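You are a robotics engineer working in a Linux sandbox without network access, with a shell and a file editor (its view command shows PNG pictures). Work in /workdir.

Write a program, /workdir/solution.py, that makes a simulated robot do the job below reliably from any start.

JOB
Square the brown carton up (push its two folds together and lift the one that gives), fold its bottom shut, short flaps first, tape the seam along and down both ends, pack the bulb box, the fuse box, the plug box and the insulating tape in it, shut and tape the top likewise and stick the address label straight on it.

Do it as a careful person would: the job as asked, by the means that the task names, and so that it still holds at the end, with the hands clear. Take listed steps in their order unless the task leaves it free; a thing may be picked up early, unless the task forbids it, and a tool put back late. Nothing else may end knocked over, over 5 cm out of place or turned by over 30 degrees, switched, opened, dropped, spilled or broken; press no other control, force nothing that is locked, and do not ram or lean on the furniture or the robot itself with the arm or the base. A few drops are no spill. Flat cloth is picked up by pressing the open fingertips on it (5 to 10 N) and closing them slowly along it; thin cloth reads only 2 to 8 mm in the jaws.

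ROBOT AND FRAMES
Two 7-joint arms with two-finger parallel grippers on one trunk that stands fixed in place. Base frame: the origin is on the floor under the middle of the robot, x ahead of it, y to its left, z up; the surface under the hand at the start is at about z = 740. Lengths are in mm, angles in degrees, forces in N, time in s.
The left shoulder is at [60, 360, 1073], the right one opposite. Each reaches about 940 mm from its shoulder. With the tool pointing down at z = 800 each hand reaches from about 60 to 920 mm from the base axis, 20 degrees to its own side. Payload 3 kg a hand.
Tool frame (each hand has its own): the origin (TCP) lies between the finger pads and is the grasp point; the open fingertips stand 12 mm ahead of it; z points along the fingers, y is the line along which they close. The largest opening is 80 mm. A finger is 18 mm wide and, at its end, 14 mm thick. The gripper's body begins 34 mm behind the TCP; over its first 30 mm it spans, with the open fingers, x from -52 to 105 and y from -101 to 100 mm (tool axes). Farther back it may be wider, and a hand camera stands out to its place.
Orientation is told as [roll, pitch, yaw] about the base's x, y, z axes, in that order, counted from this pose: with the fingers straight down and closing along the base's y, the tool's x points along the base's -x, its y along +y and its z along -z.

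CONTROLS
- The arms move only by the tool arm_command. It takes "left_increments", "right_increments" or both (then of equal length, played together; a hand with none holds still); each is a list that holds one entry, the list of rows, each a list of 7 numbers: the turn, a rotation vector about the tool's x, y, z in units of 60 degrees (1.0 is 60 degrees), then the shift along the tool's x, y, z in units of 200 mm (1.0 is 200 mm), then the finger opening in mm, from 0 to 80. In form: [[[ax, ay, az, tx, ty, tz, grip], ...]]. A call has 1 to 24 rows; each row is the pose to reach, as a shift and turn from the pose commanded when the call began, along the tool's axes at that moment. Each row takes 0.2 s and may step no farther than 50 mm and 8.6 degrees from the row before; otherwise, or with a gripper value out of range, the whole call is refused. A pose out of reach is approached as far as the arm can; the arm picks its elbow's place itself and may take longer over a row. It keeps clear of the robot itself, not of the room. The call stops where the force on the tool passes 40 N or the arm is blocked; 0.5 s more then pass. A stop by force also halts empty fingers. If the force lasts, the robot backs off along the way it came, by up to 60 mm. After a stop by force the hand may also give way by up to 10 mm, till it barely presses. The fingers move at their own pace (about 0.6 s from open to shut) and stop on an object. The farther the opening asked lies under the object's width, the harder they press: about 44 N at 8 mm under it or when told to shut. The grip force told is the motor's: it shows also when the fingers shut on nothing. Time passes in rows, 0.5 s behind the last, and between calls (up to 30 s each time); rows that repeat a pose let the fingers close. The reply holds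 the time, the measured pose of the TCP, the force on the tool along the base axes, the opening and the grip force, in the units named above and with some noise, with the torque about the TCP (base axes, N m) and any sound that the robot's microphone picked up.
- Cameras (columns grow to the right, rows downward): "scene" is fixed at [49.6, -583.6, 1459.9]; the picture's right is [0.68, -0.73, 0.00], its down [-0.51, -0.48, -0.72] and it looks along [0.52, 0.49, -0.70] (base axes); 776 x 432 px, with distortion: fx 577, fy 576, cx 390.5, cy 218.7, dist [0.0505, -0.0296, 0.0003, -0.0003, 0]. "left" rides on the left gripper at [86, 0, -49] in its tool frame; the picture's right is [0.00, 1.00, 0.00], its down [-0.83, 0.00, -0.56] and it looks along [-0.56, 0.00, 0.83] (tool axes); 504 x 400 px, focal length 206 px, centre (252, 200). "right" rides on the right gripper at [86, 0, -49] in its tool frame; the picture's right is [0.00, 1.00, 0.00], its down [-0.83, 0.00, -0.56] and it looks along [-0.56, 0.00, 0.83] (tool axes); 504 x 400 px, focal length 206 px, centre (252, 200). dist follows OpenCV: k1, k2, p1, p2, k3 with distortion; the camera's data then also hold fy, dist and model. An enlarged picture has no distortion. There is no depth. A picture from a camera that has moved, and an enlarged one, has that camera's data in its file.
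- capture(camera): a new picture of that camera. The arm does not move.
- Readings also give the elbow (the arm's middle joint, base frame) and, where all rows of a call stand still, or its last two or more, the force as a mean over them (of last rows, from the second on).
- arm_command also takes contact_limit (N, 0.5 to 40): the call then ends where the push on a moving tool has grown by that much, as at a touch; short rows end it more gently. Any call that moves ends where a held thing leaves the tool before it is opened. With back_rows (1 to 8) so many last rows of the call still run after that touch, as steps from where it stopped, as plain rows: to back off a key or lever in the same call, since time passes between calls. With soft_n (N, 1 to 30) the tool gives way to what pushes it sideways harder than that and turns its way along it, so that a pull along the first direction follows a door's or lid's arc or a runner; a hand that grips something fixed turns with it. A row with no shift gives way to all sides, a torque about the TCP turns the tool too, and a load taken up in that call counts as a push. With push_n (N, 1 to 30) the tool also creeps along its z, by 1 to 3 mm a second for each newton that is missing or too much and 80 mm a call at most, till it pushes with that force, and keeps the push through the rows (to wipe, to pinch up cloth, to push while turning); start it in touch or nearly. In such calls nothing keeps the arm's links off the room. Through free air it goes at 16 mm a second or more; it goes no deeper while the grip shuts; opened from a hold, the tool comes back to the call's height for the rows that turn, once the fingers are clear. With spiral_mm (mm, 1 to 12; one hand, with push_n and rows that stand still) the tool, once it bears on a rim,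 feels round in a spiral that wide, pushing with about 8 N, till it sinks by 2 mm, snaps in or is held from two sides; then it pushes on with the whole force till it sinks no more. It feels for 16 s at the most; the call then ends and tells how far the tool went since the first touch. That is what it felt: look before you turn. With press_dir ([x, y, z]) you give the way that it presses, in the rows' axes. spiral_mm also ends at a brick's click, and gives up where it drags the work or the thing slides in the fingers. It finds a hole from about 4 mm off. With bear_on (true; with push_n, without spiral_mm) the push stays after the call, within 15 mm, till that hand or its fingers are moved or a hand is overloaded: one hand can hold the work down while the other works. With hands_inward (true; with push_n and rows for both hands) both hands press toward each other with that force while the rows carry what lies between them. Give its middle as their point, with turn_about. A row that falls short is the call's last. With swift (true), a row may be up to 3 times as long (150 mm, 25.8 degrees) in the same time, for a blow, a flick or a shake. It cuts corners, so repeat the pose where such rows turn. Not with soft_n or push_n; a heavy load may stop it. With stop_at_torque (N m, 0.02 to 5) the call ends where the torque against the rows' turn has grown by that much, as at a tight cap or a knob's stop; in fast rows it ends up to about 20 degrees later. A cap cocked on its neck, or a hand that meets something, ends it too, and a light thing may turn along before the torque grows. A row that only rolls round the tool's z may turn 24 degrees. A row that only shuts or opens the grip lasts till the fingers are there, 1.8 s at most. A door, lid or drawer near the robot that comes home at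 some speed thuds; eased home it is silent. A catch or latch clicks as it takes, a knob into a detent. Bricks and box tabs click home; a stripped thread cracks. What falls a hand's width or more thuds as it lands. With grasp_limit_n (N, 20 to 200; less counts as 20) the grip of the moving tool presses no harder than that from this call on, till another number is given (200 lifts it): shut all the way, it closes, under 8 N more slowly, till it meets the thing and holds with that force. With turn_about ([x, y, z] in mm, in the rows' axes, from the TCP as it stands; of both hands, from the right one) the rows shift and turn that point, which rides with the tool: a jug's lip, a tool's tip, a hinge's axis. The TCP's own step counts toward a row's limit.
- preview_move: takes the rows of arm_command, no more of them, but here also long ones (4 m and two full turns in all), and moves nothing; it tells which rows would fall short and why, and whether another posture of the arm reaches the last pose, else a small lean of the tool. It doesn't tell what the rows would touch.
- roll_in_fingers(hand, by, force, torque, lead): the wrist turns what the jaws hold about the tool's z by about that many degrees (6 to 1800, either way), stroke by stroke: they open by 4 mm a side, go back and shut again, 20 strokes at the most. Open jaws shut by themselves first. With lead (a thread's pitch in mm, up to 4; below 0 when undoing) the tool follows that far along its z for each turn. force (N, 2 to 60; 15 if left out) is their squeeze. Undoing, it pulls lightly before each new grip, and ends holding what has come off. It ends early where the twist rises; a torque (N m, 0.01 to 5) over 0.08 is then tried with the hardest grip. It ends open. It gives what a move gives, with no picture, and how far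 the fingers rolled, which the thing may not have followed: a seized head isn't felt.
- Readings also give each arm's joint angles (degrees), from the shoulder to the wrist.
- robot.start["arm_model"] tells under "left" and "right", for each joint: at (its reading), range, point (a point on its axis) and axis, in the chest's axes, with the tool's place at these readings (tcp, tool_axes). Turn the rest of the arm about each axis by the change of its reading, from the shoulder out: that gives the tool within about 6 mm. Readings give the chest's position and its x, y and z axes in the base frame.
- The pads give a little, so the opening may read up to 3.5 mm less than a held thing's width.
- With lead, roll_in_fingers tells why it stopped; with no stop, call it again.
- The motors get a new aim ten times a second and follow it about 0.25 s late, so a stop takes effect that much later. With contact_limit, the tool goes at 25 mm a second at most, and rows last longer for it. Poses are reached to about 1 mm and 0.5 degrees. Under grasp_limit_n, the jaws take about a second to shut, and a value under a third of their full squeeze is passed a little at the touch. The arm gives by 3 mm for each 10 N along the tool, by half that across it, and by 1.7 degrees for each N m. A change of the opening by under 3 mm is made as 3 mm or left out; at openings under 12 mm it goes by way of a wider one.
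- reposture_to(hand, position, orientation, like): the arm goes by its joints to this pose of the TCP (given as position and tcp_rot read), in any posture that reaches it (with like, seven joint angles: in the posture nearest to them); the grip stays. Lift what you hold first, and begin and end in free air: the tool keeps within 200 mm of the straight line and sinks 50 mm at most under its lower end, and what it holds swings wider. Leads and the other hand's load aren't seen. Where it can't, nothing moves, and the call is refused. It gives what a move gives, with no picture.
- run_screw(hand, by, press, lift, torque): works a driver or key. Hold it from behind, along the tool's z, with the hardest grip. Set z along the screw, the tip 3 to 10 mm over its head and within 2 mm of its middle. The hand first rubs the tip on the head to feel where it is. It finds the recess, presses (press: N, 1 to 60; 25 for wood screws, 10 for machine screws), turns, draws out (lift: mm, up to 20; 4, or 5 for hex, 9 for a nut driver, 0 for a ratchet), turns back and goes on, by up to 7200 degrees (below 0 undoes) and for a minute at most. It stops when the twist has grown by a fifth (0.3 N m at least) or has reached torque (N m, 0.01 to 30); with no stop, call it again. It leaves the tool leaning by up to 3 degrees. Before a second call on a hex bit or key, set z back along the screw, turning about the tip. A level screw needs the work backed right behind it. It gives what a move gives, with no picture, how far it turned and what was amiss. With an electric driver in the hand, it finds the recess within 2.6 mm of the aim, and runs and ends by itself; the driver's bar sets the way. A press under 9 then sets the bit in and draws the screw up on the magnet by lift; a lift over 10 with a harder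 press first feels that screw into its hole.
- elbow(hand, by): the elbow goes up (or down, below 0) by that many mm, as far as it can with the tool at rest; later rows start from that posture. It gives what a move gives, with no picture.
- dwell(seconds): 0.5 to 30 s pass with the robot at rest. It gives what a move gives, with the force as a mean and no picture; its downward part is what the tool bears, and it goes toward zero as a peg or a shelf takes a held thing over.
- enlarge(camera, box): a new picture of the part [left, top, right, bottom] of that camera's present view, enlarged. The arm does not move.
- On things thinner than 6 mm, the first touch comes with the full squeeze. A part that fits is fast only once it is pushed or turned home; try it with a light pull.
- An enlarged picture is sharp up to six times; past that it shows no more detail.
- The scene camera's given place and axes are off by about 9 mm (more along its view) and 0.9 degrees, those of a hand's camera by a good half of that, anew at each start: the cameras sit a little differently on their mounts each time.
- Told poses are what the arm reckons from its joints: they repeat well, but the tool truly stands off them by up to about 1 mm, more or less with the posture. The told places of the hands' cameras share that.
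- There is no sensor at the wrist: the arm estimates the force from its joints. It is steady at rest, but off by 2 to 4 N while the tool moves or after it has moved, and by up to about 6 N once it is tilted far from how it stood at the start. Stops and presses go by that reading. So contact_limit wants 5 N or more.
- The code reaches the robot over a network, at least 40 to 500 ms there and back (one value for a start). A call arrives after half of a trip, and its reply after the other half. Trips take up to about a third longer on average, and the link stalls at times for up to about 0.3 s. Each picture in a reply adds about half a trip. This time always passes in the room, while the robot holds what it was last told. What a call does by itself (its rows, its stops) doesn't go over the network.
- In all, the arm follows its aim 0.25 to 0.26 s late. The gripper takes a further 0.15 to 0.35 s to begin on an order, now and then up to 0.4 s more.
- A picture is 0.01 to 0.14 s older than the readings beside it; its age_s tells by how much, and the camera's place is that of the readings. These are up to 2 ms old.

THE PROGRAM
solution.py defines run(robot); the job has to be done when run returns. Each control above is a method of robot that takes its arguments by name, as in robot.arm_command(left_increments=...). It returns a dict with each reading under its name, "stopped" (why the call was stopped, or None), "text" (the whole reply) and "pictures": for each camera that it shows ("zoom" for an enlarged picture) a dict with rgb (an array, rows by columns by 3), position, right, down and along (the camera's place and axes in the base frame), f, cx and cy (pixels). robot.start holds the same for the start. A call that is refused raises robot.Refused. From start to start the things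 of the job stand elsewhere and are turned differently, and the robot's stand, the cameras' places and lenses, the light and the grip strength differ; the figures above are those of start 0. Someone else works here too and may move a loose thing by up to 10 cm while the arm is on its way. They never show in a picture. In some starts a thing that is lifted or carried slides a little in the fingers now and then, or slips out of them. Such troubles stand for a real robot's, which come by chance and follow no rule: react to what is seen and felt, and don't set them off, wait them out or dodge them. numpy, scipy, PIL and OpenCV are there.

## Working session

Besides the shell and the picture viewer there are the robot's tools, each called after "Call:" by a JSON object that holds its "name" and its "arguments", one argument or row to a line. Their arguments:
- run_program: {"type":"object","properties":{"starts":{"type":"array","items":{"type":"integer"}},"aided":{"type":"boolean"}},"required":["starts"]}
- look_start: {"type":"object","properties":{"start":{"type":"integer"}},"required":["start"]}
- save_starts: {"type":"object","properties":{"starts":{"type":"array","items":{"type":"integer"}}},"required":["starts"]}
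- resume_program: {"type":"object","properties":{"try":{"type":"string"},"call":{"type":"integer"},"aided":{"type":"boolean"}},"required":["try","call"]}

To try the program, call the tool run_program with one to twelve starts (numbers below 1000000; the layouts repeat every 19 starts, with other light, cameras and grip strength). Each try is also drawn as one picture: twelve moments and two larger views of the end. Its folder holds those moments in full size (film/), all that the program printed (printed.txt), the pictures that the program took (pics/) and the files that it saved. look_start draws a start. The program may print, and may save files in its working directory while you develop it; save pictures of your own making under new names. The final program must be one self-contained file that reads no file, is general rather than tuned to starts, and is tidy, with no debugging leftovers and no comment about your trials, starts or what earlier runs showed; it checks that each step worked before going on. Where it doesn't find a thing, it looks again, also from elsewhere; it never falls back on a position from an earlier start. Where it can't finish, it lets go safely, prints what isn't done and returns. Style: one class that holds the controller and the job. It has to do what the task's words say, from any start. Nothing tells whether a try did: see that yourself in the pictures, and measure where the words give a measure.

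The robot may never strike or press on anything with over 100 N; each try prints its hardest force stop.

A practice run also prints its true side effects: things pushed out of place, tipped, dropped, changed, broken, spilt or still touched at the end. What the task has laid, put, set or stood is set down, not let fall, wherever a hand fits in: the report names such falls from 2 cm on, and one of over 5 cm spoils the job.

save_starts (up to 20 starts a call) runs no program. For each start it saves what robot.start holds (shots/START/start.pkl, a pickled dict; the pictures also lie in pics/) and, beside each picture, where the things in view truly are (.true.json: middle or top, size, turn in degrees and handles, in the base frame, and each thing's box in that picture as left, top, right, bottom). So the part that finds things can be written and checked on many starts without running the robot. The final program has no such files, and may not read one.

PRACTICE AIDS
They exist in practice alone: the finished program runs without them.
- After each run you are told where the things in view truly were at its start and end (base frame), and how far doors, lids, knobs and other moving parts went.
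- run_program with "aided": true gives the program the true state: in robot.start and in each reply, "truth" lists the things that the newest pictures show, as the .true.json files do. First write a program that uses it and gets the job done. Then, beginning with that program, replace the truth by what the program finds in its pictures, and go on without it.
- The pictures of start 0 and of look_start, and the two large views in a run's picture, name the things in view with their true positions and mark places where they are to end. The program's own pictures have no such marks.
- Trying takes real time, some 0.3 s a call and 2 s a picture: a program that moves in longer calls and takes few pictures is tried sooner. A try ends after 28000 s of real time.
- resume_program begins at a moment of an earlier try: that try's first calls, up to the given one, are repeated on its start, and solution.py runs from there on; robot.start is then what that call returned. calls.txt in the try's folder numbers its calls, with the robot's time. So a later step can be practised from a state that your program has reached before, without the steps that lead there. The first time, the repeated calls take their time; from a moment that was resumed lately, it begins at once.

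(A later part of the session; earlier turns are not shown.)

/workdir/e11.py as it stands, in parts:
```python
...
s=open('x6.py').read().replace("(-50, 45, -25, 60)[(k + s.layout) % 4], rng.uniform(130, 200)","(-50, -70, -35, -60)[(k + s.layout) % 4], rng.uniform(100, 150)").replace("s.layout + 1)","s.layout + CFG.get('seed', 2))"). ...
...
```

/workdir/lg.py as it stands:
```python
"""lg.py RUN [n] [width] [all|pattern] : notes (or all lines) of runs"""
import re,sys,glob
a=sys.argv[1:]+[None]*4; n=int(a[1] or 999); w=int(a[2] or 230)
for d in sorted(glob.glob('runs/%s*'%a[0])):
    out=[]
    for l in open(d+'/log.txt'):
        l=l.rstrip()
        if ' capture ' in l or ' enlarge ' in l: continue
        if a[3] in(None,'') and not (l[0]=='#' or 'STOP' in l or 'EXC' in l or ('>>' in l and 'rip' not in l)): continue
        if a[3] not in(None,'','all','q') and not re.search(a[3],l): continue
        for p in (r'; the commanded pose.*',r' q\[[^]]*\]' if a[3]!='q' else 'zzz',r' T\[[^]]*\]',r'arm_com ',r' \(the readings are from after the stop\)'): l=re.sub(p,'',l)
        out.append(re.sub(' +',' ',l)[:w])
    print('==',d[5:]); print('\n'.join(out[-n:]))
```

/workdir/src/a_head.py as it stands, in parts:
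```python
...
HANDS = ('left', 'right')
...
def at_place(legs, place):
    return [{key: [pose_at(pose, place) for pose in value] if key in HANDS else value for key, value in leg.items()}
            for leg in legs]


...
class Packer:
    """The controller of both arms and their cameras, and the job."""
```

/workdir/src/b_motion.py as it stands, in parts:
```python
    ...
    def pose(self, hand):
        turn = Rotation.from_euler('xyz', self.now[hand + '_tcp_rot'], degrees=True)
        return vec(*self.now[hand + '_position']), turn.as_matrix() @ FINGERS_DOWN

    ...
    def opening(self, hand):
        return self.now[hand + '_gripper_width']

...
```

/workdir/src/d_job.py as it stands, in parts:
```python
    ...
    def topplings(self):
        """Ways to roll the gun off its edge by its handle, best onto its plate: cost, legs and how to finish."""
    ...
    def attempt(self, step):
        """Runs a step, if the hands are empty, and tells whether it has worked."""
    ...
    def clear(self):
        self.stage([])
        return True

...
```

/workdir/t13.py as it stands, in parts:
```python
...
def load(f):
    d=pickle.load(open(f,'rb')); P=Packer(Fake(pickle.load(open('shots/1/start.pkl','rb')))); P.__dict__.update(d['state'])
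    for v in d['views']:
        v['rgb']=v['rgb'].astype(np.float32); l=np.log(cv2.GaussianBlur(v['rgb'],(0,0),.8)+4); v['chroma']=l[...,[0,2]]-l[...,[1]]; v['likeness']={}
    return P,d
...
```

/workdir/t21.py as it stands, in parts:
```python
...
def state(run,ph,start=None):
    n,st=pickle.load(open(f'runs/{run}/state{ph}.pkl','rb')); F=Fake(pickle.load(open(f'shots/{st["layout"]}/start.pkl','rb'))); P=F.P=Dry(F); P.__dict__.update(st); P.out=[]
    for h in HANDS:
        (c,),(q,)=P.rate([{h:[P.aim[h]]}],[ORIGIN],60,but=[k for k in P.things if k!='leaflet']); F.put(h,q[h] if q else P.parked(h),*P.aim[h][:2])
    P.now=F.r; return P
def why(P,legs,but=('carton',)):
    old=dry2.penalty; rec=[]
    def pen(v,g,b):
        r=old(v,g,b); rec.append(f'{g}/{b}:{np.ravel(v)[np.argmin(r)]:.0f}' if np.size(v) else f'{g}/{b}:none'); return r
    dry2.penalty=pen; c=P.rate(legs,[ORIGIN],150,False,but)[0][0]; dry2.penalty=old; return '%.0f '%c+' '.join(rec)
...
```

```bash
cd /workdir; grep -a '^#' runs/084_start5/log.txt | cut -c1-260 | head -60; cat runs/084_start5/printed.txt | tail; cat src/c_vision.py
```

```text
# home [514.6 -522.1 -2.2]
# carton inverted [500.6 -243 -149.2] moved [4.8 7 0.7] err [-0.9 0 -0.2] skew 1.5 [50 90 52 85] in0.80 W89/91/89 F50/90/52/88 z866.0 tilt90
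# again tape gun
# again tape gun [588.1 -588.6 -4 ] 0 tilt 0 q0.35 err [2.8 -1.5 3 ] 
# near tape gun 2.7 [588.2 -586.7 -6.6] err [3 0.4 0.4] q0.28
# near tape gun 3.5 [518.1 -522.1 -2.4] err [4.7 2 -0.4] q0.22
# RESULT [3.5 -0 -0.2] 0 None
    # ------------------------------------------------------------------ seeing

    @staticmethod
    def view_from(hand, picture, opening):
        """A picture with what the search needs: smoothed pixels, chroma and the hand's own fingers."""
        rgb = cv2.GaussianBlur(picture['rgb'].astype(np.float32), (0, 0), 0.8)
        logs = np.log(cv2.GaussianBlur(rgb, (0, 0), 0.8) + 4)
        eye = vec(*picture['position'])
        axes = np.column_stack([picture['right'], picture['down'], picture['along']])
        tool = axes @ CAMERA_AXES.T
        fingers = [solid((0, k * (opening / 2 + 14), -14), (13, 18, 29)) for k in (-1, 1)]
        fingers.append(solid((0, 0, -60), (26, 110, 30)))
        return {'hand': hand, 'rgb': rgb, 'chroma': logs[..., [0, 2]] - logs[..., [1]], 'likeness': {},
                'position': eye, 'axes': axes, 'f': picture['f'], 'centre': vec(picture['cx'], picture['cy']) - 0.5,
                'fingers': moved(fingers, eye - tool @ CAMERA_AT, tool)}

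    def camera(self, view, mounts=None):
        """The camera's place and axes, corrected for how it sits on its mount."""
        mount = (mounts or self.mounts)[view['hand']]
        return (view['position'] + view['axes'] @ mount[:3],
                view['axes'] @ Rotation.from_rotvec(np.radians(mount[3:])).as_matrix())

    def project(self, view, points, mounts=None):
        eye, axes = self.camera(view, mounts)
        local = (points - eye) @ axes
        depth = local[..., 2:]
        return view['centre'] + view['f'] * local[..., :2] / np.where(depth > 20, depth, 1e-3)

    @staticmethod
    def sample(image, pixels, outside=0.0):
        flat = np.clip(pixels, -1e4, 1e4).reshape(-1, pixels.shape[-2], 2).astype(np.float32)
        parts = [cv2.remap(image, flat[i:i + 30000], None, cv2.INTER_LINEAR, borderValue=(outside,) * 3)
                 for i in range(0, len(flat), 30000)]
        return np.concatenate(parts).reshape(pixels.shape[:-1] + image.shape[2:])

    def likeness(self, view, colour):
        """How much each pixel looks like the colour, from 0 to 1; nan where the fingers hide it."""
        if colour not in view['likeness']:
            red, blue, red_spread, blue_spread = COLOURS[colour]
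            off = ((view['chroma'] - (red, blue)) / (red_spread, blue_spread)) ** 2
            like = np.exp(-0.25 * off.sum(-1) ** 2 / 2).astype(np.float32)
            if colour == 'white':
                level = view['rgb'].mean(-1)
                like *= np.clip(level / np.percentile(level, 97) * 3 - 1, 0, 1)
            for finger in view['fingers'][:2]:
                hull = cv2.convexHull(np.clip(self.project(view, corners_of([finger])), -1e4, 1e4).astype(np.int32))
                cv2.fillConvexPoly(like, hull, float('nan'))
            view['likeness'][colour] = like
        return view['likeness'][colour]

    def colour_score(self, views, spots, places):
        """For each place, how well the spots (colour, weight, points of a shape) match the views."""
        places = np.asarray(places, float)
        c, s = cos(places[:, 2:]), sin(places[:, 2:])
        score = np.zeros(len(places))
        for colour, weight, points in spots:
            x, y, z = points.T
            world = np.stack([places[:, :1] + c * x - s * y, places[:, 1:2] + s * x + c * y, TABLE + z + 0 * c], -1)
            seen = np.concatenate([self.sample(self.likeness(view, colour), self.project(view, world), np.nan)
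                                   for view in views], 1)
            score += weight * np.nansum(seen, 1) / (np.isfinite(seen).sum(1) + 0.15 * len(points))
        return score

    @staticmethod
    def spots_of(shape):
        """Points on a shape that show its colours and, for a plain shape, points around it that must not."""
        rng, spots = np.random.default_rng(0), []
        colours = sorted({s[3] for s in shape if s[3]})
        for colour in colours:
            parts = [s for s in shape if s[3] == colour]
            points = []
            for centre, axes, half, _, sides in parts:
                local = rng.uniform(-1, 1, (max(60 // len(parts), 10), 3))
                if half.min() > 5 and axes[2, 2] > 0.5:
                    local[:, :2] *= 0.85 / np.linalg.norm(local[:, :2], np.inf if sides == 4 else 2, 1, True)
                    local[:, 2] = 1
                else:
                    local = np.sign(local) * np.abs(local) ** 0.4 * (0.93 if sides == 4 else 0.65)
                points.append(centre + local * half @ axes.T)
            points = np.vstack(points)
            lids = [s for s in shape if s[3] is None]
            if lids:
                points = points[ray_depths(1000 * UP, points, lids).min(1) > 1]
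            spots.append((colour, 1 / len(colours), points))
        if len(shape) < 5:
            centre, axes, half, colour, sides = shape[0]
            ring = np.array([heading(turn) for turn in range(0, 360, 12)])
            ring /= np.linalg.norm(ring, np.inf if sides == 4 else 2, 1, True)
            order = [1, 2, 0] if half.argmin() == 0 else [0, 1, 2]
            spots.append((colour, -0.6, centre + ring * (half[order] + 14) @ axes[:, order].T))
        return spots

    def search(self, views, shape, middle, reach, turn, step, others=(), count=3):
        """The few best places of a shape by its colours, within reach and turn of a place."""
        spots = self.spots_of(shape)
        radius = max(np.linalg.norm(points[:, :2], axis=1).max() for _, _, points in spots)
        steps = vec(step, step, min(np.degrees(step / radius), 30))

        def grid(centre, spans, pitch):
            lines = [c + p * np.arange(-(span // p), span // p + 1) for c, span, p in zip(centre, spans, pitch)]
            return np.array(list(itertools.product(*lines)))

        places = grid(middle, (*np.broadcast_to(reach, 2), turn), steps)
        places = places[gaps(np.column_stack([places[:, :2], np.full(len(places), TABLE + 25)]), others) > 8]
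        few = [(colour, weight, points[::6]) for colour, weight, points in spots]
        rough = np.concatenate([self.colour_score(views, few, places[i:i + 20000]) for i in range(0, len(places), 20000)])
        places = places[rough.argsort()[-4000:]]
        scores = self.colour_score(views, spots, places)
        found = []
        for _ in range(count):
            best = places[scores.argmax()]
            near = grid(best, steps * (1, 1, turn > 0), steps / 3.01)
            fine = self.colour_score(views, spots, near)
            found.append((fine.max(), near[fine.argmax()]))
            scores[(np.abs(places - best) < 2.5 * steps).all(1)] = -1
        return [(score, place) for score, place in found if score > 0.6 * max(s for s, _ in found)]

    def outline(self, view, solids, others, mounts=None):
        """Points on the visible outlines of the coloured solids: owner, own coordinates, image normal."""
        eye, camera_axes = self.camera(view, mounts)
        owners, spots, tangents = [], [], []
        for index, (centre, axes, half, colour, sides) in enumerate(solids):
            if colour is None:
                continue
            seen_from = (eye - centre) @ axes / half
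            corners, normals = prism(sides)
            front = normals @ seen_from[:2] > 1
            edges = [((*corners[i], -1), (*corners[i], 1)) for i in range(sides) if front[i] != front[i - 1]]
            edges += [((*corners[i], z), (*corners[(i + 1) % sides], z))
                      for z in (-1, 1) for i in range(sides) if front[i] != (z * seen_from[2] > 1)]
            scale = view['f'] / max(np.linalg.norm(eye - centre), 100)
            for start, end in np.array(edges).reshape(-1, 2, 3):
                tangent = axes @ ((end - start) * half)
                length = np.linalg.norm(tangent)
                number = min(int(length * scale / 6 + 0.7), 40) if length > 5 else 0
                for share in (np.arange(number) + 0.5) / max(number, 1):
                    owners.append(index)
                    spots.append(start + share * (end - start))
                    tangents.append(tangent)
        owners, spots = np.array(owners, int), np.array(spots).reshape(-1, 3)
        points = self.on_solids(solids, owners, spots)
        outward = np.cross(points - eye, np.array(tangents).reshape(-1, 3))
        inward = np.array([solids[i][0] for i in owners]).reshape(-1, 3) - points
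        outward *= -np.sign((outward * inward).sum(1, keepdims=True)) / np.linalg.norm(outward, axis=1, keepdims=True)
        distance = np.linalg.norm(points - eye, axis=1, keepdims=True)
        beside = points + outward * np.maximum(distance * 2.5 / view['f'], 2.5)
        free = ray_depths(eye, beside, solids).min(1) > 1 + 8 / distance[:, 0]
        free &= ray_depths(eye, points, list(others) + view['fingers']).min(1) > 1
        free &= (ray_depths(eye, points, solids) > 1 - 2 / distance).all(1)
        pixels = self.project(view, points, mounts)
        free &= ((pixels > 4) & (pixels < vec(*view['rgb'].shape[1::-1]) - 5)).all(1)
        normals = (outward @ camera_axes)[free, :2]
        return owners[free], spots[free], normals / np.linalg.norm(normals, axis=1, keepdims=True)

    @staticmethod
    def on_solids(solids, owners, spots):
        centres, axes, halves = stacked(solids)
        return centres[owners] + np.einsum('nij,nj->ni', axes[owners], spots * halves[owners])

    def edge_peaks(self, view, pixels, normals, colours, reach):
        """Offsets along the normals, and strengths, of the picture's edges near outline points."""
        offsets = np.arange(-reach - 2, reach + 3.0)
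        line = pixels[:, None] + normals[:, None] * offsets[:, None]
        across = (normals @ ((0, 1), (-1, 0)))[:, None]
        profile = sum(self.sample(view['rgb'], line + k * across, np.nan) for k in (-2, 0, 2)) / 3
        slope = np.nan_to_num(np.linalg.norm(profile[:, 2:] - profile[:, :-2], axis=-1))
        before, here, after = slope[:, :-2], slope[:, 1:-1], slope[:, 2:]
        peak = (here > before) & (here >= after)
        where = offsets[2:-2] + 0.5 * (before - after) / np.where(peak, before - 2 * here + after, -1) * peak
        contrast = (here / (np.nan_to_num(profile[:, 2:-2].mean(-1)) + 25)) ** 2
        inside = np.zeros(here.shape)
        for colour in set(colours):
            mine = colours == colour
            inside[mine] = self.sample(self.likeness(view, colour), line[mine, 2:-2] - 4 * normals[mine, None])
        return where, peak * contrast / (contrast + 0.012) * (0.3 + 0.7 * np.nan_to_num(inside))

    def fit(self, views, build, start, spread, others=(), reaches=(12, 6, 3)):
        """Adjusts the parameters of build(parameters) -> (solids, mounts) until its outlines lie on edges.
        Returns them, and for each solid how many outline points are visible and how many lie on an edge."""
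        start, spread = np.array(start, float), np.array(spread, float)
        now = start.copy()
        for reach in reaches:
            solids, mounts = build(now)
            nudged = [build(now + 0.05 * step) for step in np.eye(len(now))]
            rows = []
            for view in views:
                owners, spots, normals = self.outline(view, solids, others, mounts)
                if len(owners):
                    pixels = self.project(view, self.on_solids(solids, owners, spots), mounts)
                    shifts = [self.project(view, self.on_solids(s, owners, spots), m) - pixels for s, m in nudged]
                    colours = np.array([solids[i][3] for i in owners])
                    rows.append((owners, np.einsum('kni,ni->nk', np.array(shifts) / 0.05, normals),
                                 *self.edge_peaks(view, pixels, normals, colours, reach)))
            if not rows:
                return now, np.zeros(len(solids)), np.zeros(len(solids))
            owners, slopes, where, strength = (np.concatenate(part) for part in zip(*rows))
            change = np.zeros(len(now))
            for width in np.geomspace(reach / 2, reach / 4, 8):
                miss = where - (slopes @ change)[:, None]
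                pull = strength * np.exp(-0.5 * (miss / width) ** 2)
                pull /= pull.sum(1, keepdims=True) + 0.15
                weight = 0.25 / width ** 2
                normal = weight * slopes.T @ (slopes * pull.sum(1, keepdims=True)) + np.diag(spread ** -2)
                change = np.linalg.solve(normal, weight * slopes.T @ (pull * where).sum(1)
                                         + (start - now) / spread ** 2)
            now += change
        on_edge = (np.minimum(strength / 0.25, 1) * (np.abs(where - (slopes @ change)[:, None]) < 1.5)).max(1)
        return now, np.bincount(owners, minlength=len(solids)), np.bincount(owners, on_edge, len(solids))

    def locate(self, views, shape, middle, reach, turn, step, others=()):
        """How well the views show a rigid shape, and its place: None if they don't show it."""
        best = (0.0, None)
        for place in [middle] + [found for _, found in self.search(views, shape, middle, reach, turn, step, others, 5)]:
            place, seen, good = self.fit(views, lambda p: (placed(shape, p), None), place,
                                         (step, step, 15 if turn else 1e-3), others)
            colour = self.colour_score(views, self.spots_of(shape), [place])[0]
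            support = good.sum() / (seen.sum() + 5)
            if support > 0.3 and colour > (0.2 if support < 0.6 else 0.05) and colour * support ** 2 > best[0]:
                best = (colour * support ** 2, place)
        return best
```

```bash
cd /workdir; cat > x8.py <<'E'
class Exp(Dev):
    wrong = False
    def swinging(s, flip, *rows): return Packer.swinging(flip + 180 * (s.wrong and len(rows) > 10), *rows)
    def run(s):
        s.aim = {h: (*s.pose(h), min(s.opening(h), 80)) for h in HANDS}
        home = s.places['tape gun'].copy(); s.log('home', home, s.layout)
        s.wrong = True; s.gun_home = home + {5: (0, 30, 15), 0: (10, -60, -20), 17: (0, 20, 0)}.get(s.layout, (0, 0, 10))
        s.attempt(s.right_gun); s.wrong = False; s.gun_home = home
        s.log('LAID', s.places['tape gun'] - home, s.lies['tape gun'], s.held)
        for _ in range(4):
            if s.attempt(s.fetch_gun): break
        s.log('RESULT', s.places['tape gun'] - home, s.lies['tape gun'], s.held)
        s.clear()
E
python3 mk.py from=077_start5:5,077_start19:5,077_start17:5,077_start13:5 exp=x8.py
```

```text
077_start5 call 140
077_start19 call 156
077_start17 call 154
077_start13 call 164
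```

Call:
{"name": "resume_program", "arguments": {
  "try": "077_start5",
  "call": 140,
  "aided": true
}}

```text
start 5: the program ran to its end; ended at 479 s after 81 calls; force stops 0; side effects: none; picture: runs/085_start5/film.png
truly, at the start (base frame, mm): bulb box middle [429.0, 35.0, 760.0], turned -114.0 degrees; brown carton inside top [422.0, -187.0, 818.0], turned -70.0 degrees; fuse box middle [455.0, 156.0, 752.0], turned -109.0 degrees; plug box middle [531.0, 182.0, 760.0], turned 94.0 degrees; insulating tape middle [567.0, 45.0, 749.0], turned -177.0 degrees; address label middle [676.0, 57.0, 815.0], turned -92.0 degrees; label feeder middle [702.0, 56.0, 777.0], turned -92.0 degrees; box file middle [913.0, 115.0, 890.0], turned -88.0 degrees; brown carton back top flap middle [599.0, -282.0, 751.0], turned to 0.0 degrees (shut 90.0, open 0.0); brown carton back wall middle [515.0, -313.0, 751.0], turned to 178.0 degrees (shut 90.0, open 0.0); brown carton right wall middle [528.0, -346.0, 744.0], turned to 2.0 degrees (shut 90.0, open 0.0); red tape gun middle [569.0, -509.0, 769.0], turned -3.0 degrees; brown carton back bottom flap middle [432.0, -343.0, 751.0], turned to 0.0 degrees (shut 90.0, open 0.0); brown carton right bottom flap middle [448.0, -375.0, 744.0], turned to -0.0 degrees (shut 90.0, open 0.0); brown carton front top flap middle [547.0, -141.0, 742.0], turned to 0.0 degrees (shut 90.0, open 0.0); carton leaflet middle [870.0, -244.0, 873.0], turned -87.0 degrees
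truly, at the end (base frame, mm): brown carton middle [460.0, -182.0, 866.0], turned -150.0 degrees; bulb box middle [429.0, 35.0, 760.0], turned -114.0 degrees; fuse box middle [455.0, 156.0, 752.0], turned -109.0 degrees; insulating tape middle [567.0, 45.0, 749.0], turned -177.0 degrees; address label middle [676.0, 57.0, 815.0], turned -92.0 degrees; brown carton right bottom flap middle [433.0, -287.0, 913.0], turned to 90.5 degrees (shut 90.0, open 0.0); brown carton right wall middle [400.0, -306.0, 866.0], turned to 88.3 degrees (shut 90.0, open 0.0); brown carton back bottom flap middle [518.0, -291.0, 941.0], turned to 51.6 degrees (shut 90.0, open 0.0); brown carton back wall middle [533.0, -317.0, 866.0], turned to 91.7 degrees (shut 90.0, open 0.0); brown carton front bottom flap middle [474.0, -207.0, 942.0], turned to 49.7 degrees (shut 90.0, open 0.0); brown carton right top flap middle [399.0, -305.0, 782.0], turned to -0.0 degrees (shut 90.0, open 0.0)
truly, parts that move: brown carton back top flap turns from 90 (shut) to 0 (open) degrees: 0 at the start, 0 to 1.3 on the way, 1.3 at the end; brown carton back wall turns from 90 (shut) to 0 (open) degrees: 178 at the start, 91.7 to 178 on the way, 91.7 at the end; brown carton right wall turns from 90 (shut) to 0 (open) degrees: 2 at the start, 2 to 88.3 on the way, 88.3 at the end; brown carton back bottom flap turns from 90 (shut) to 0 (open) degrees: 0 at the start, 0 to 51.6 on the way, 51.6 at the end; brown carton right bottom flap turns from 90 (shut) to 0 (open) degrees: -0 at the start, -0 to 90.5 on the way, 90.5 at the end; brown carton front top flap turns from 90 (shut) to 0 (open) degrees: 0 at the start, 0 to 0.7 on the way, 0.7 at the end; brown carton front bottom flap turns from 90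 (shut) to 0 (open) degrees: 49.7 at the start, 49.7 to 49.7 on the way, 49.7 at the end; brown carton left bottom flap turns from 90 (shut) to 0 (open) degrees: 88.6 at the start, 88.6 to 88.6 on the way, 88.6 at the end
```

```bash
cd /workdir; grep -a '^#' runs/085_start5/log.txt | cut -c1-260 | head -60; cat runs/085_start5/printed.txt | tail
```

```text
# home [514.6 -522.1 -2.2] 5
# RIGHT 0
# near tape gun 3.5 [513.7 -525.5 -2.6] err [0.5 -1.4 0.4] q0.22
# again tape gun
# again tape gun [530 -488.2 11 ] 180 tilt 176 q0.54 err [3.6 -1.3 -2 ] 
# LAID [15.3 33.9 13.2] 180 None
# RIGHT 180
# near tape gun 4.4 [534.2 -488 13 ] err [7.8 -1.1 -0 ] q0.26
# again tape gun
# again tape gun [519.3 -522.7 -1 ] 0 tilt 0 q0.65 err [1.9 1.4 1 ] 
# near tape gun 2.5 [521.5 -522.5 -2.7] err [4.1 1.6 -0.7] q0.21
# near tape gun 3.1 [517.7 -521.7 -2.5] err [4.3 1.4 -0.5] q0.23
# RESULT [3.1 0.4 -0.3] 0 None
```

Call:
{"name": "resume_program", "arguments": {
  "try": "077_start17",
  "call": 154,
  "aided": true
}}

```text
start 17: the program ran to its end; ended at 592 s after 101 calls; force stops 0; side effects: none; picture: runs/086_start17/film.png
truly, at the start (base frame, mm): brown carton middle [433.0, -130.0, 742.0], turned -90.0 degrees; bulb box middle [299.0, 27.0, 760.0], turned 84.0 degrees; brown carton inside top [388.0, -130.0, 818.0], turned -90.0 degrees; fuse box middle [293.0, 169.0, 752.0], turned 81.0 degrees; plug box middle [434.0, 36.0, 760.0], turned 38.0 degrees; insulating tape middle [594.0, -35.0, 749.0], turned 126.0 degrees; address label middle [558.0, 125.0, 815.0], turned -90.0 degrees; label feeder middle [584.0, 125.0, 777.0], turned -90.0 degrees; box file middle [813.0, 115.0, 890.0], turned -88.0 degrees; brown carton back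 wall middle [433.0, -280.0, 751.0], turned to 178.0 degrees (shut 90.0, open 0.0); brown carton back top flap middle [522.0, -280.0, 751.0], turned to 0.0 degrees (shut 90.0, open 0.0); brown carton right top flap middle [518.0, -315.0, 744.0], turned to -0.0 degrees (shut 90.0, open 0.0); brown carton right wall middle [433.0, -315.0, 744.0], turned to 2.0 degrees (shut 90.0, open 0.0); brown carton back bottom flap middle [344.0, -280.0, 751.0], turned to 0.0 degrees (shut 90.0, open 0.0); brown carton right bottom flap middle [348.0, -315.0, 744.0], turned to -0.0 degrees (shut 90.0, open 0.0); brown carton front top flap middle [522.0, -130.0, 742.0], turned to 0.0 degrees (shut 90.0, open 0.0)
truly, at the end (base frame, mm): brown carton middle [421.0, -131.0, 866.0], turned -160.0 degrees; bulb box middle [299.0, 27.0, 760.0], turned 84.0 degrees; brown carton inside top [448.0, -203.0, 911.0], turned -160.0 degrees; fuse box middle [293.0, 169.0, 752.0], turned 81.0 degrees; plug box middle [434.0, 36.0, 760.0], turned 38.0 degrees; insulating tape middle [594.0, -35.0, 749.0], turned 126.0 degrees; address label middle [558.0, 125.0, 815.0], turned -90.0 degrees; red tape gun middle [360.0, -543.0, 786.0], turned -1.0 degrees; brown carton back bottom flap middle [458.0, -249.0, 941.0], turned to 52.1 degrees (shut 90.0, open 0.0); brown carton right bottom flap middle [376.0, -232.0, 913.0], turned to 90.2 degrees (shut 90.0, open 0.0); brown carton back wall middle [469.0, -278.0, 866.0], turned to 92.6 degrees (shut 90.0, open 0.0); brown carton right wall middle [340.0, -243.0, 866.0], turned to 87.4 degrees (shut 90.0, open 0.0)
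truly, parts that move: brown carton back wall turns from 90 (shut) to 0 (open) degrees: 178 at the start, 46.2 to 178 on the way, 92.6 at the end; brown carton back top flap turns from 90 (shut) to 0 (open) degrees: 0 at the start, 0 to 1 on the way, 1 at the end; brown carton right top flap turns from 90 (shut) to 0 (open) degrees: -0 at the start, -0 to -0 on the way, -0 at the end; brown carton right wall turns from 90 (shut) to 0 (open) degrees: 2 at the start, 2 to 133.8 on the way, 87.4 at the end; brown carton back bottom flap turns from 90 (shut) to 0 (open) degrees: 0 at the start, -0.1 to 88.7 on the way, 52.1 at the end; brown carton right bottom flap turns from 90 (shut) to 0 (open) degrees: -0 at the start, -0 to 148.7 on the way, 90.2 at the end; brown carton front top flap turns from 90 (shut) to 0 (open) degrees: 0 at the start, 0 to 1.3 on the way, 0.6 at the end; brown carton left wall turns from 90 (shut) to 0 (open) degrees: 2 at the start, 2 to 133.8 on the way, 87.4 at the end
Trouble: stopped in row 5 (right hand): the held thing left the tool; the commanded pose is now the measured one
Trouble: the tape gun lies out of reach
Trouble: the tape gun lies out of reach
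Trouble: the tape gun lies out of reach
```

Call:
{"name": "resume_program", "arguments": {
  "try": "077_start19",
  "call": 156,
  "aided": true
}}

```text
start 19: the program ran to its end; ended at 514 s after 78 calls; force stops 0; side effects: none; picture: runs/087_start19/film.png
truly, at the start (base frame, mm): brown carton middle [550.0, -158.0, 742.0], turned -116.0 degrees; bulb box middle [347.0, 17.0, 760.0], turned -76.0 degrees; brown carton inside top [510.0, -139.0, 818.0], turned -116.0 degrees; fuse box middle [394.0, 146.0, 752.0], turned 150.0 degrees; plug box middle [441.0, 56.0, 760.0], turned 168.0 degrees; insulating tape middle [579.0, 14.0, 749.0], turned 107.0 degrees; address label middle [592.0, 142.0, 815.0], turned -101.0 degrees; label feeder middle [618.0, 137.0, 777.0], turned -101.0 degrees; brown carton back wall middle [484.0, -293.0, 751.0], turned to 178.0 degrees (shut 90.0, open 0.0); brown carton back top flap middle [564.0, -332.0, 751.0], turned to 0.0 degrees (shut 90.0, open 0.0); brown carton back bottom flap middle [404.0, -254.0, 751.0], turned to 0.0 degrees (shut 90.0, open 0.0); box file middle [863.0, 115.0, 890.0], turned -88.0 degrees; brown carton front top flap middle [630.0, -198.0, 742.0], turned to 0.0 degrees (shut 90.0, open 0.0); brown carton front bottom flap middle [470.0, -119.0, 742.0], turned to 0.0 degrees (shut 90.0, open 0.0); brown carton left wall middle [566.0, -127.0, 748.0], turned to 2.0 degrees (shut 90.0, open 0.0); red tape gun middle [493.0, -525.0, 769.0], turned 7.0 degrees
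truly, at the end (base frame, mm): brown carton middle [405.0, -154.0, 866.0], turned -140.0 degrees; bulb box middle [347.0, 17.0, 760.0], turned -76.0 degrees; plug box middle [441.0, 56.0, 760.0], turned 168.0 degrees; insulating tape middle [579.0, 14.0, 749.0], turned 107.0 degrees; address label middle [592.0, 142.0, 815.0], turned -101.0 degrees; brown carton right bottom flap middle [397.0, -262.0, 913.0], turned to 90.0 degrees (shut 90.0, open 0.0); brown carton right wall middle [367.0, -286.0, 866.0], turned to 88.3 degrees (shut 90.0, open 0.0); brown carton back bottom flap middle [481.0, -251.0, 940.0], turned to 52.7 degrees (shut 90.0, open 0.0); red tape gun middle [494.0, -523.0, 769.0], turned 7.0 degrees; brown carton back wall middle [501.0, -274.0, 866.0], turned to 91.7 degrees (shut 90.0, open 0.0); brown carton front bottom flap middle [424.0, -177.0, 941.0], turned to 51.9 degrees (shut 90.0, open 0.0); brown carton right top flap middle [367.0, -286.0, 782.0], turned to -0.0 degrees (shut 90.0, open 0.0)
truly, parts that move: brown carton back wall turns from 90 (shut) to 0 (open) degrees: 178 at the start, 91.7 to 178 on the way, 91.7 at the end; brown carton back top flap turns from 90 (shut) to 0 (open) degrees: 0 at the start, 0 to 1.2 on the way, 1.2 at the end; brown carton back bottom flap turns from 90 (shut) to 0 (open) degrees: 0 at the start, 0 to 52.7 on the way, 52.7 at the end; brown carton front top flap turns from 90 (shut) to 0 (open) degrees: 0 at the start, 0 to 0.6 on the way, 0.6 at the end; brown carton front bottom flap turns from 90 (shut) to 0 (open) degrees: 0 at the start, 0 to 51.9 on the way, 51.9 at the end; brown carton left wall turns from 90 (shut) to 0 (open) degrees: 2 at the start, 2 to 88.3 on the way, 88.3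 at the end; brown carton right bottom flap turns from 90 (shut) to 0 (open) degrees: 90 at the start, 90 to 90 on the way, 90 at the end; brown carton left bottom flap turns from 90 (shut) to 0 (open) degrees: 90.4 at the start, 90.4 to 90.4 on the way, 90.4 at the end
```

```bash
cd /workdir; for r in 086_start17 087_start19; do grep -a '^#' runs/$r/log.txt | cut -c1-260 | head -60; cat runs/$r/printed.txt | tail; done
```

```text
# home [408.1 -556.2 10.4] 17
# RIGHT 0
# near tape gun 1.5 [407.8 -557.6 10.1] err [1.8 0.6 0.1] q0.21
# again tape gun
# again tape gun [425.9 -527.6 7.7] 180 tilt 176 q0.44 err [3.2 1.2 -2.3] 
# LAID [17.8 28.6 -2.7] 180 None
# RIGHT 180
# near tape gun 7.0 [422.8 -521.4 9.2] err [2.9 1.4 0.2] q0.28
# LETGO ('right', 'tape gun')
# again tape gun
# again tape gun [314.2 -542.5 -0.6] -90 tilt 90 q0.55 err [9.2 -0.5 0.4] 
# carton inverted [445.4 -206.7 -139.7] moved [-0 -0.2 0 ] err [0.4 -0.7 0.3] skew 1.5 [49 91 53 86] in0.87 W88/92/88 F51/90/52/89 z866.0 tilt90
# RIGHT -90
# station [444 -204.6 20 ]
# carton inverted [445 -205.2 -159.5] moved [1 -0.6 0.5] err [-0 -0.7 0.5] skew 2.7 [52 90 52 85] in0.84 in0.80 W87/93/87 F51/90/52/89 z866.0 tilt90
# RIGHT -90
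# station [445 -205.2 20.5]
# LETGO None
# carton inverted [444.9 -205.3 -159.5] moved [-0.1 -0.1 -0 ] err [-0.1 -0.8 0.5] skew 2.7 [52 89 52 85] in0.84 W87/93/87 F51/90/52/89 z866.0 tilt90
# RIGHT -90
# station [444.9 -205.3 20.5]
# LETGO None
# carton inverted [444.9 -205.3 -159.5] moved [0 0 -0] err [-0.1 -0.8 0.5] skew 2.6 [52 90 52 85] in0.83 W87/93/87 F51/90/52/89 z866.0 tilt90
# RIGHT -90
# station [444.9 -205.3 20.5]
# LETGO None
# carton inverted [444.9 -205.3 -159.5] moved [0 -0 -0] err [-0.1 -0.8 0.5] skew 2.7 [52 90 52 85] in0.84 W87/93/87 F51/90/52/89 z866.0 tilt90
# RESULT [-93.9 13.7 -11 ] -90 None
Trouble: stopped in row 5 (right hand): the held thing left the tool; the commanded pose is now the measured one
Trouble: the tape gun lies out of reach
Trouble: the tape gun lies out of reach
Trouble: the tape gun lies out of reach
# home [442.9 -547.3 7.5] 0
# RIGHT 0
# near tape gun 3.3 [445.2 -549.6 8.7] err [4.6 0 1.7] q0.43
# again tape gun
# again tape gun [460.7 -609.3 -14.5] 180 tilt 176 q0.42 err [1.2 -3.2 -1.5] 
# LAID [17.7 -62 -22 ] 180 None
# RIGHT 180
# near tape gun 2.2 [461.7 -610.7 -12.6] err [2.2 -4.6 0.4] q0.19
# again tape gun
# again tape gun [455.2 -547.5 8.8] 0 tilt 0 q0.56 err [2.2 0.9 0.8] 
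# near tape gun 2.2 [456.1 -545.7 7.6] err [3.1 2.8 -0.4] q0.38
# near tape gun 2.0 [444.3 -545.9 7.2] err [2.7 1.7 0.2] q0.40
# RESULT [1.4 1.5 -0.3] 0 None
```

```bash
cd /workdir; cat t21.py t27.py; ls runs/086_start17/ | head -40; python3 lg.py 086_start17 200 230 all | sed -n 30,60p
```

```text
from dry2 import *
import dry2,inspect
np.set_printoptions(precision=1)
def state(run,ph,start=None):
    n,st=pickle.load(open(f'runs/{run}/state{ph}.pkl','rb')); F=Fake(pickle.load(open(f'shots/{st["layout"]}/start.pkl','rb'))); P=F.P=Dry(F); P.__dict__.update(st); P.out=[]
    for h in HANDS:
        (c,),(q,)=P.rate([{h:[P.aim[h]]}],[ORIGIN],60,but=[k for k in P.things if k!='leaflet']); F.put(h,q[h] if q else P.parked(h),*P.aim[h][:2])
    P.now=F.r; return P
def why(P,legs,but=('carton',)):
    old=dry2.penalty; rec=[]
    def pen(v,g,b):
        r=old(v,g,b); rec.append(f'{g}/{b}:{np.ravel(v)[np.argmin(r)]:.0f}' if np.size(v) else f'{g}/{b}:none'); return r
    dry2.penalty=pen; c=P.rate(legs,[ORIGIN],150,False,but)[0][0]; dry2.penalty=old; return '%.0f '%c+' '.join(rec)
if __name__=='__main__':
    P=state('076_start6',13); print(P.places['leaflet'],P.desk)
    for pl in (P.frame_of(False),vec(595,-209.7,0),vec(532,-258,0)): print(pl,why(P,at_place(P.raising(),pl)))
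    P=state('076_start6',7); start=P.frame_of(False); print(start)
    for pl in (vec(595,-209.7,0),vec(535,-258,0),vec(565,-234,0)):
        print(pl,why(P,P.tipping(start,pl,1)),'|',why(P,at_place(P.spreading(),pl)),P.packing_costs(pl[None]),gaps(P.circle(140)+pl*(1,1,0)+752*UP,P.obstacles('carton')).min())
from t21 import *
for s in eval(sys.argv[1]):
  for ph in (5,16):
    P=state(f'077_start{s}',ph); P.lies['tape gun']=180; P.gun_home=P.places['tape gun']; c=P.places['carton']; t=time.time()
    P.note('tape gun',c*(1,1,0)+yawed(c[2])@vec(-30,-110,0)+(0,0,c[2]%180 if 0 else P.frame_of(False)[2]) if abs(wrap(c[2]))<90 else c*(1,1,0)+yawed(c[2]+180)@vec(-30,-110,0)+(0,0,P.frame_of(False)[2]))
    P.find_again=lambda n:None; P.robot.held={'right':22}
    try:
        for i in range(3):
            P.right_gun(); P.out.append(f'{P.lies["tape gun"]}')
            if P.lies['tape gun']==0: break
        P.robot.held={}; P.gun_home=None; P.tape()
    except RuntimeError as e: P.out.append('FAIL '+str(e)+' @'+'/'.join(f.name for f in traceback.extract_tb(e.__traceback__)[1:]))
    print(s,ph,c,*P.out,P.robot.bad,'%.0fs'%(time.time()-t),flush=True)
calls.txt
film
film.png
log.txt
pics
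printed.txt
solution.py
v160_near.pkl
v188_again.pkl
v192_near.pkl
v211_again.pkl
v217_carton.pkl
v235_carton.pkl
v241_carton.pkl
v247_carton.pkl
v253_carton.pkl
181 repostu t454 |r [426 -536 1034] [0 29 0] F[-2 -1 0] w56.1 g0
182 t455 |r [426 -536 1034] [0 29 0] F[0 -1 1] w79.9 g0
185 repostu t460 |r [412 -381 1059] [-30 30 -1] F[3 -2 0] w79.9 g0
186 t461 |r [412 -382 1059] [-29 30 -1] F[3 -2 0] w79.9 g0
# again tape gun [425.9 -527.6 7.7] 180 tilt 176 q0.44 err [3.2 1.2 -2.3]
# LAID [17.8 28.6 -2.7] 180 None
# RIGHT 180
189 repostu t468 |r [385 -362 1052] [-20 12 -48] F[1 -2 0] w79.9 g0
190 repostu t470 |r [394 -403 1000] [-11 3 -106] F[1 0 1] w79.9 g0
191 repostu t472 |r [348 -539 915] [0 0 -172] F[0 -1 1] w79.9 g0
# near tape gun 7.0 [422.8 -521.4 9.2] err [2.9 1.4 0.2] q0.28
193 t474 |r [345 -534 915] [0 0 -171] F[1 -1 2] w56.1 g0
194 t477 |r [345 -534 795] [0 0 -171] F[0 -2 1] w56.1 g0
195 t480 {'contact_limit': 12} |r [345 -534 765] [0 0 -171] F[0 0 1] w56.1 g0
196 t483 {'grasp_limit_n': 20} |r [345 -534 765] [0 0 -171] F[0 0 2] w22.1 g19
197 t488 |r [424 -521 994] [0 18 -171] F[-1 0 -3] w22.1 g19
198 t490 STOP stopped in row 5 (right hand): the held thing left the tool
# LETGO ('right', 'tape gun')
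199 dwell t492 {'seconds': 1} |l [331 560 1130] [0 0 0] F[0 0 -1] w79.9 g0 |r [460 -515 1020] [0 22 -171] F[1 0 0] w0.0 g16
200 t496 |r [461 -530 1170] [0 22 -171] F[-1 0 2] w0.0 g16
201 t499 {'grasp_limit_n': 200} |r [461 -530 1170] [0 22 -171] F[-1 0 2] w79.9 g0
# again tape gun
202 repostu t501 |r [441 -499 1188] [7 14 -106] F[0 0 1] w79.9 g0
203 repostu t503 |r [448 -512 1128] [1 12 -44] F[0 1 2] w79.9 g0
204 repostu t506 |r [477 -524 1034] [0 29 20] F[0 -2 1] w79.9 g0
205 t507 |r [477 -524 1034] [0 29 20] F[0 -2 1] w79.9 g0
208 repostu t511 |r [464 -376 1058] [-29 30 -1] F[0 -4 2] w79.9 g0
209 t512 |r [464 -376 1058] [-29 31 -1] F[1 -4 1] w79.9 g0
# again tape gun [314.2 -542.5 -0.6] -90 tilt 90 q0.55 err [9.2 -0.5 0.4]
212 repostu t519 |r [416 -354 1109] [-7 21 30] F[-1 -1 1] w79.9 g0
213 repostu t520 |r [370 -327 1143] [0 -1 58] F[0 -1 1] w79.9 g0
```

```bash
cd /workdir; cat > t29.py <<'E'
from t21 import *
P=state('077_start17',5); d=pickle.load(open('runs/086_start17/v253_carton.pkl','rb'))['state']
for k in ('things','places','lies'): setattr(P,k,d[k])
print(P.places['tape gun'],P.desk)
for c,legs,f in P.topplings():
    L=at_place(legs,P.places['tape gun']); print(c,why(P,L,['tape gun']),'|',why(P,L[:3],['tape gun']),'|',why(P,L[2:3],['tape gun']))
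E
python3 t29.py; cat dry2.py | head -80
```

```text
[ 314.2 -542.5   -0.6] 249.0
320.0 300 25/1:44 18/2:none 20/40:none | 300 25/1:145 18/2:none 20/40:none | 5 25/1:145 18/2:19 20/40:0 45/5:89 55/12:87
300.0 300 25/1:145 18/2:none 20/40:none | 300 25/1:145 18/2:none 20/40:none | 5 25/1:145 18/2:19 20/40:0 45/5:89 55/12:87
"""kinematic dry run of the real program on true layouts: python3 dry2.py 'starts' [v]"""
import sys,time,json,pickle,traceback,os
os.environ['OMP_NUM_THREADS']=os.environ['OPENBLAS_NUM_THREADS']='1'
exec(''.join(open('src/'+f+'.py').read() for f in('a_head','b_motion','c_vision','c2_find','d_job')))
np.set_printoptions(linewidth=200,suppress=True,precision=0)
X=json.load(open('truth19.json')); VERB='v' in sys.argv
LEAF={3:(897,-205,-90),4:(897,-200,-88),10:(947,-255,-90),13:(985,-205,-88)}
def true_places(s):
    T=X[str(s)]; t=T['brown carton']; c=vec(*t['centre'])+75*heading(t['yaw']); o={'carton':vec(c[0],c[1],t['yaw'])}
    for n in GOODS: o[n]=vec(*T[n]['centre'][:2],T[n]['yaw'])
    t=T['red tape gun']; c=vec(*t['centre'])-55*heading(t['yaw'])-18*heading(t['yaw']+90); o['tape gun']=vec(c[0],c[1],t['yaw'])
    t=T['address label']; o['label']=vec(*t['centre'][:2],t['yaw']+90)
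    x,y,a=LEAF[s] if s in LEAF else (*T['carton leaflet']['centre'][:2],T['carton leaflet']['yaw'])
    c=vec(x,y,0)-96*heading(a+90); o['leaflet']=vec(c[0],c[1],a+90)
    return o,T.get('box file',{'centre':[1013]})['centre'][0]-813+254
class Fake:
    class Refused(Exception): pass
    def __init__(s,st): s.start=st; s.r=dict(st,text='',stopped=None); s.n=0; s.t=0; s.bad=[]
    def put(s,h,q,p,R):
        s.r=dict(s.r); s.r.update({h+'_joint angles':list(q),h+'_position':list(p),h+'_tcp_rot':list(roll_pitch_yaw(R@FINGERS_DOWN))})
    def arm_command(s,**k):
        s.n+=1; P=s.P
        for h in HANDS:
            if h+'_increments' not in k: continue
            rows=k[h+'_increments'][0]; p0,R0,_=P.aim[h]; q=vec(*s.r[h+'_joint angles'])[None]; lo,hi=P.chains[h]['range']; m=99; e=0; pp,RR=p0,R0
            for a in rows:
                a=vec(*a); p=p0+R0@a[3:6]*200; R=R0@Rotation.from_rotvec(np.radians(a[:3]*60)).as_matrix()
                assert np.linalg.norm(p-pp)<50 and angle_between(R,RR)<8.6; pp,RR=p,R
                for _ in range(3): q,off=P.toward(h,q,p[None],R[None])
                m=min(m,np.minimum(q-lo,hi-q).min()); e=max(e,off[0])
            s.put(h,q[0],p,R); s.r[h+'_gripper_width']=max(a[6],s.held.get(h,0)) 
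            if m<2 or e>5: s.bad.append((s.n,h[0],round(m),round(e),'/'.join(f.name for f in traceback.extract_stack() if f.filename=='<string>' and f.name not in('move','play','perform','lower','work'))[-30:],p.round().tolist()))
        s.t+=len(rows)*.2+.8; return s.r
    held={}
    def reposture_to(s,hand,position,orientation,like):
        s.n+=1; s.t+=1.6; s.put(hand,like,position,Rotation.from_euler('xyz',orientation,degrees=True).as_matrix()@FINGERS_DOWN); return s.r
    def dwell(s,seconds): s.n+=1; s.t+=seconds; return s.r
class Dry(Packer):
    def look(s,*a): return None
    def find_things(s,views):
        for n,p in s.true.items(): s.note(n,p)
        return []
    def calibrate(s,*a): pass
    def desk_edge(s,v): return s.edge
    def find_near(s,*a): return 0
    def find_inside(s,v,n): s.packed.add(n); return True
    def measure_carton(s,v,r,t,**g): return 1,g
    def holds(s,h): return True
    def feel(s,h,p,f): s.play([{h:[p[5]]}]); return 5
    def fit(s,v,b,st,*a): return s.seat,np.ones(3)*99,np.ones(3)*99
    def sample(s,*a): raise StopIteration
    def project(s,*a): return None
    def tape_seen(s,e):
        try: Packer.tape_seen(s,e)
        except (TypeError,StopIteration): return True,3
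    def locate(s,v,sh,f,*a): return (1,f+yawed(f[2])@vec(0,36,0)) if getattr(s,'laid',0) else (0,None)
    def lay_label(s): Packer.lay_label(s); s.laid=1
    def take_gun(s):
        s.robot.held={'right':22}; Packer.take_gun(s)
    def return_gun(s): Packer.return_gun(s); s.robot.held={}
    def press_tail(s,pose_of,hs): s.play([{'right':[pose_of(h,12) for h in hs]}]); return 12
    def move(s,**k):
        r=Packer.move(s,**k); s.rips+=k.get('step')==5; return r
    def station(s,*a,**k):
        p=Packer.station(s,*a,**k); s.out.append(f"{p}"); return p
    def next_transfer(s,n):
        w,i=Packer.next_transfer(s,n); s.out.append(f"{w[1][0]}{w[0]:.0f}"+('' if i else f'>{w[4]}') if w else 'NOWAY'); return w,i
    def take(s,n,h,g):
        s.robot.held={h:s.lies[n][1]}; r=Packer.take(s,n,h,g); return r
    def set_down(s,*a): Packer.set_down(s,*a); s.robot.held={}
    def dragging(s,a,b): s.out.append(f'drag{b-a}'); return Packer.dragging(s,a,b)
    def rate(s,legs,places,tries=16,from_here=False,but=('carton',)):
        r=Packer.rate(s,legs,places,tries,from_here,but)
        if from_here and r[0][0]>15: s.out.append(f"!{sys._getframe(2).f_code.co_name}/{sys._getframe(3).f_code.co_name}{r[0][0]:.0f}")
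        return r
def dry(s):
    F=Fake(pickle.load(open(f'shots/{s}/start.pkl','rb'))); P=F.P=Dry(F); P.true,P.edge=true_places(s); P.out=[]; t=time.time()
    first=int(os.environ.get('FIRST',0))
    if first: st,F.r=pickle.load(open(f'dry/{s}_{first}.pkl','rb')); P.__dict__.update(st); P.now=F.r
    for i,(name,step) in list(enumerate(P.steps()))[first:int(os.environ.get('LAST',99))+1]:
```

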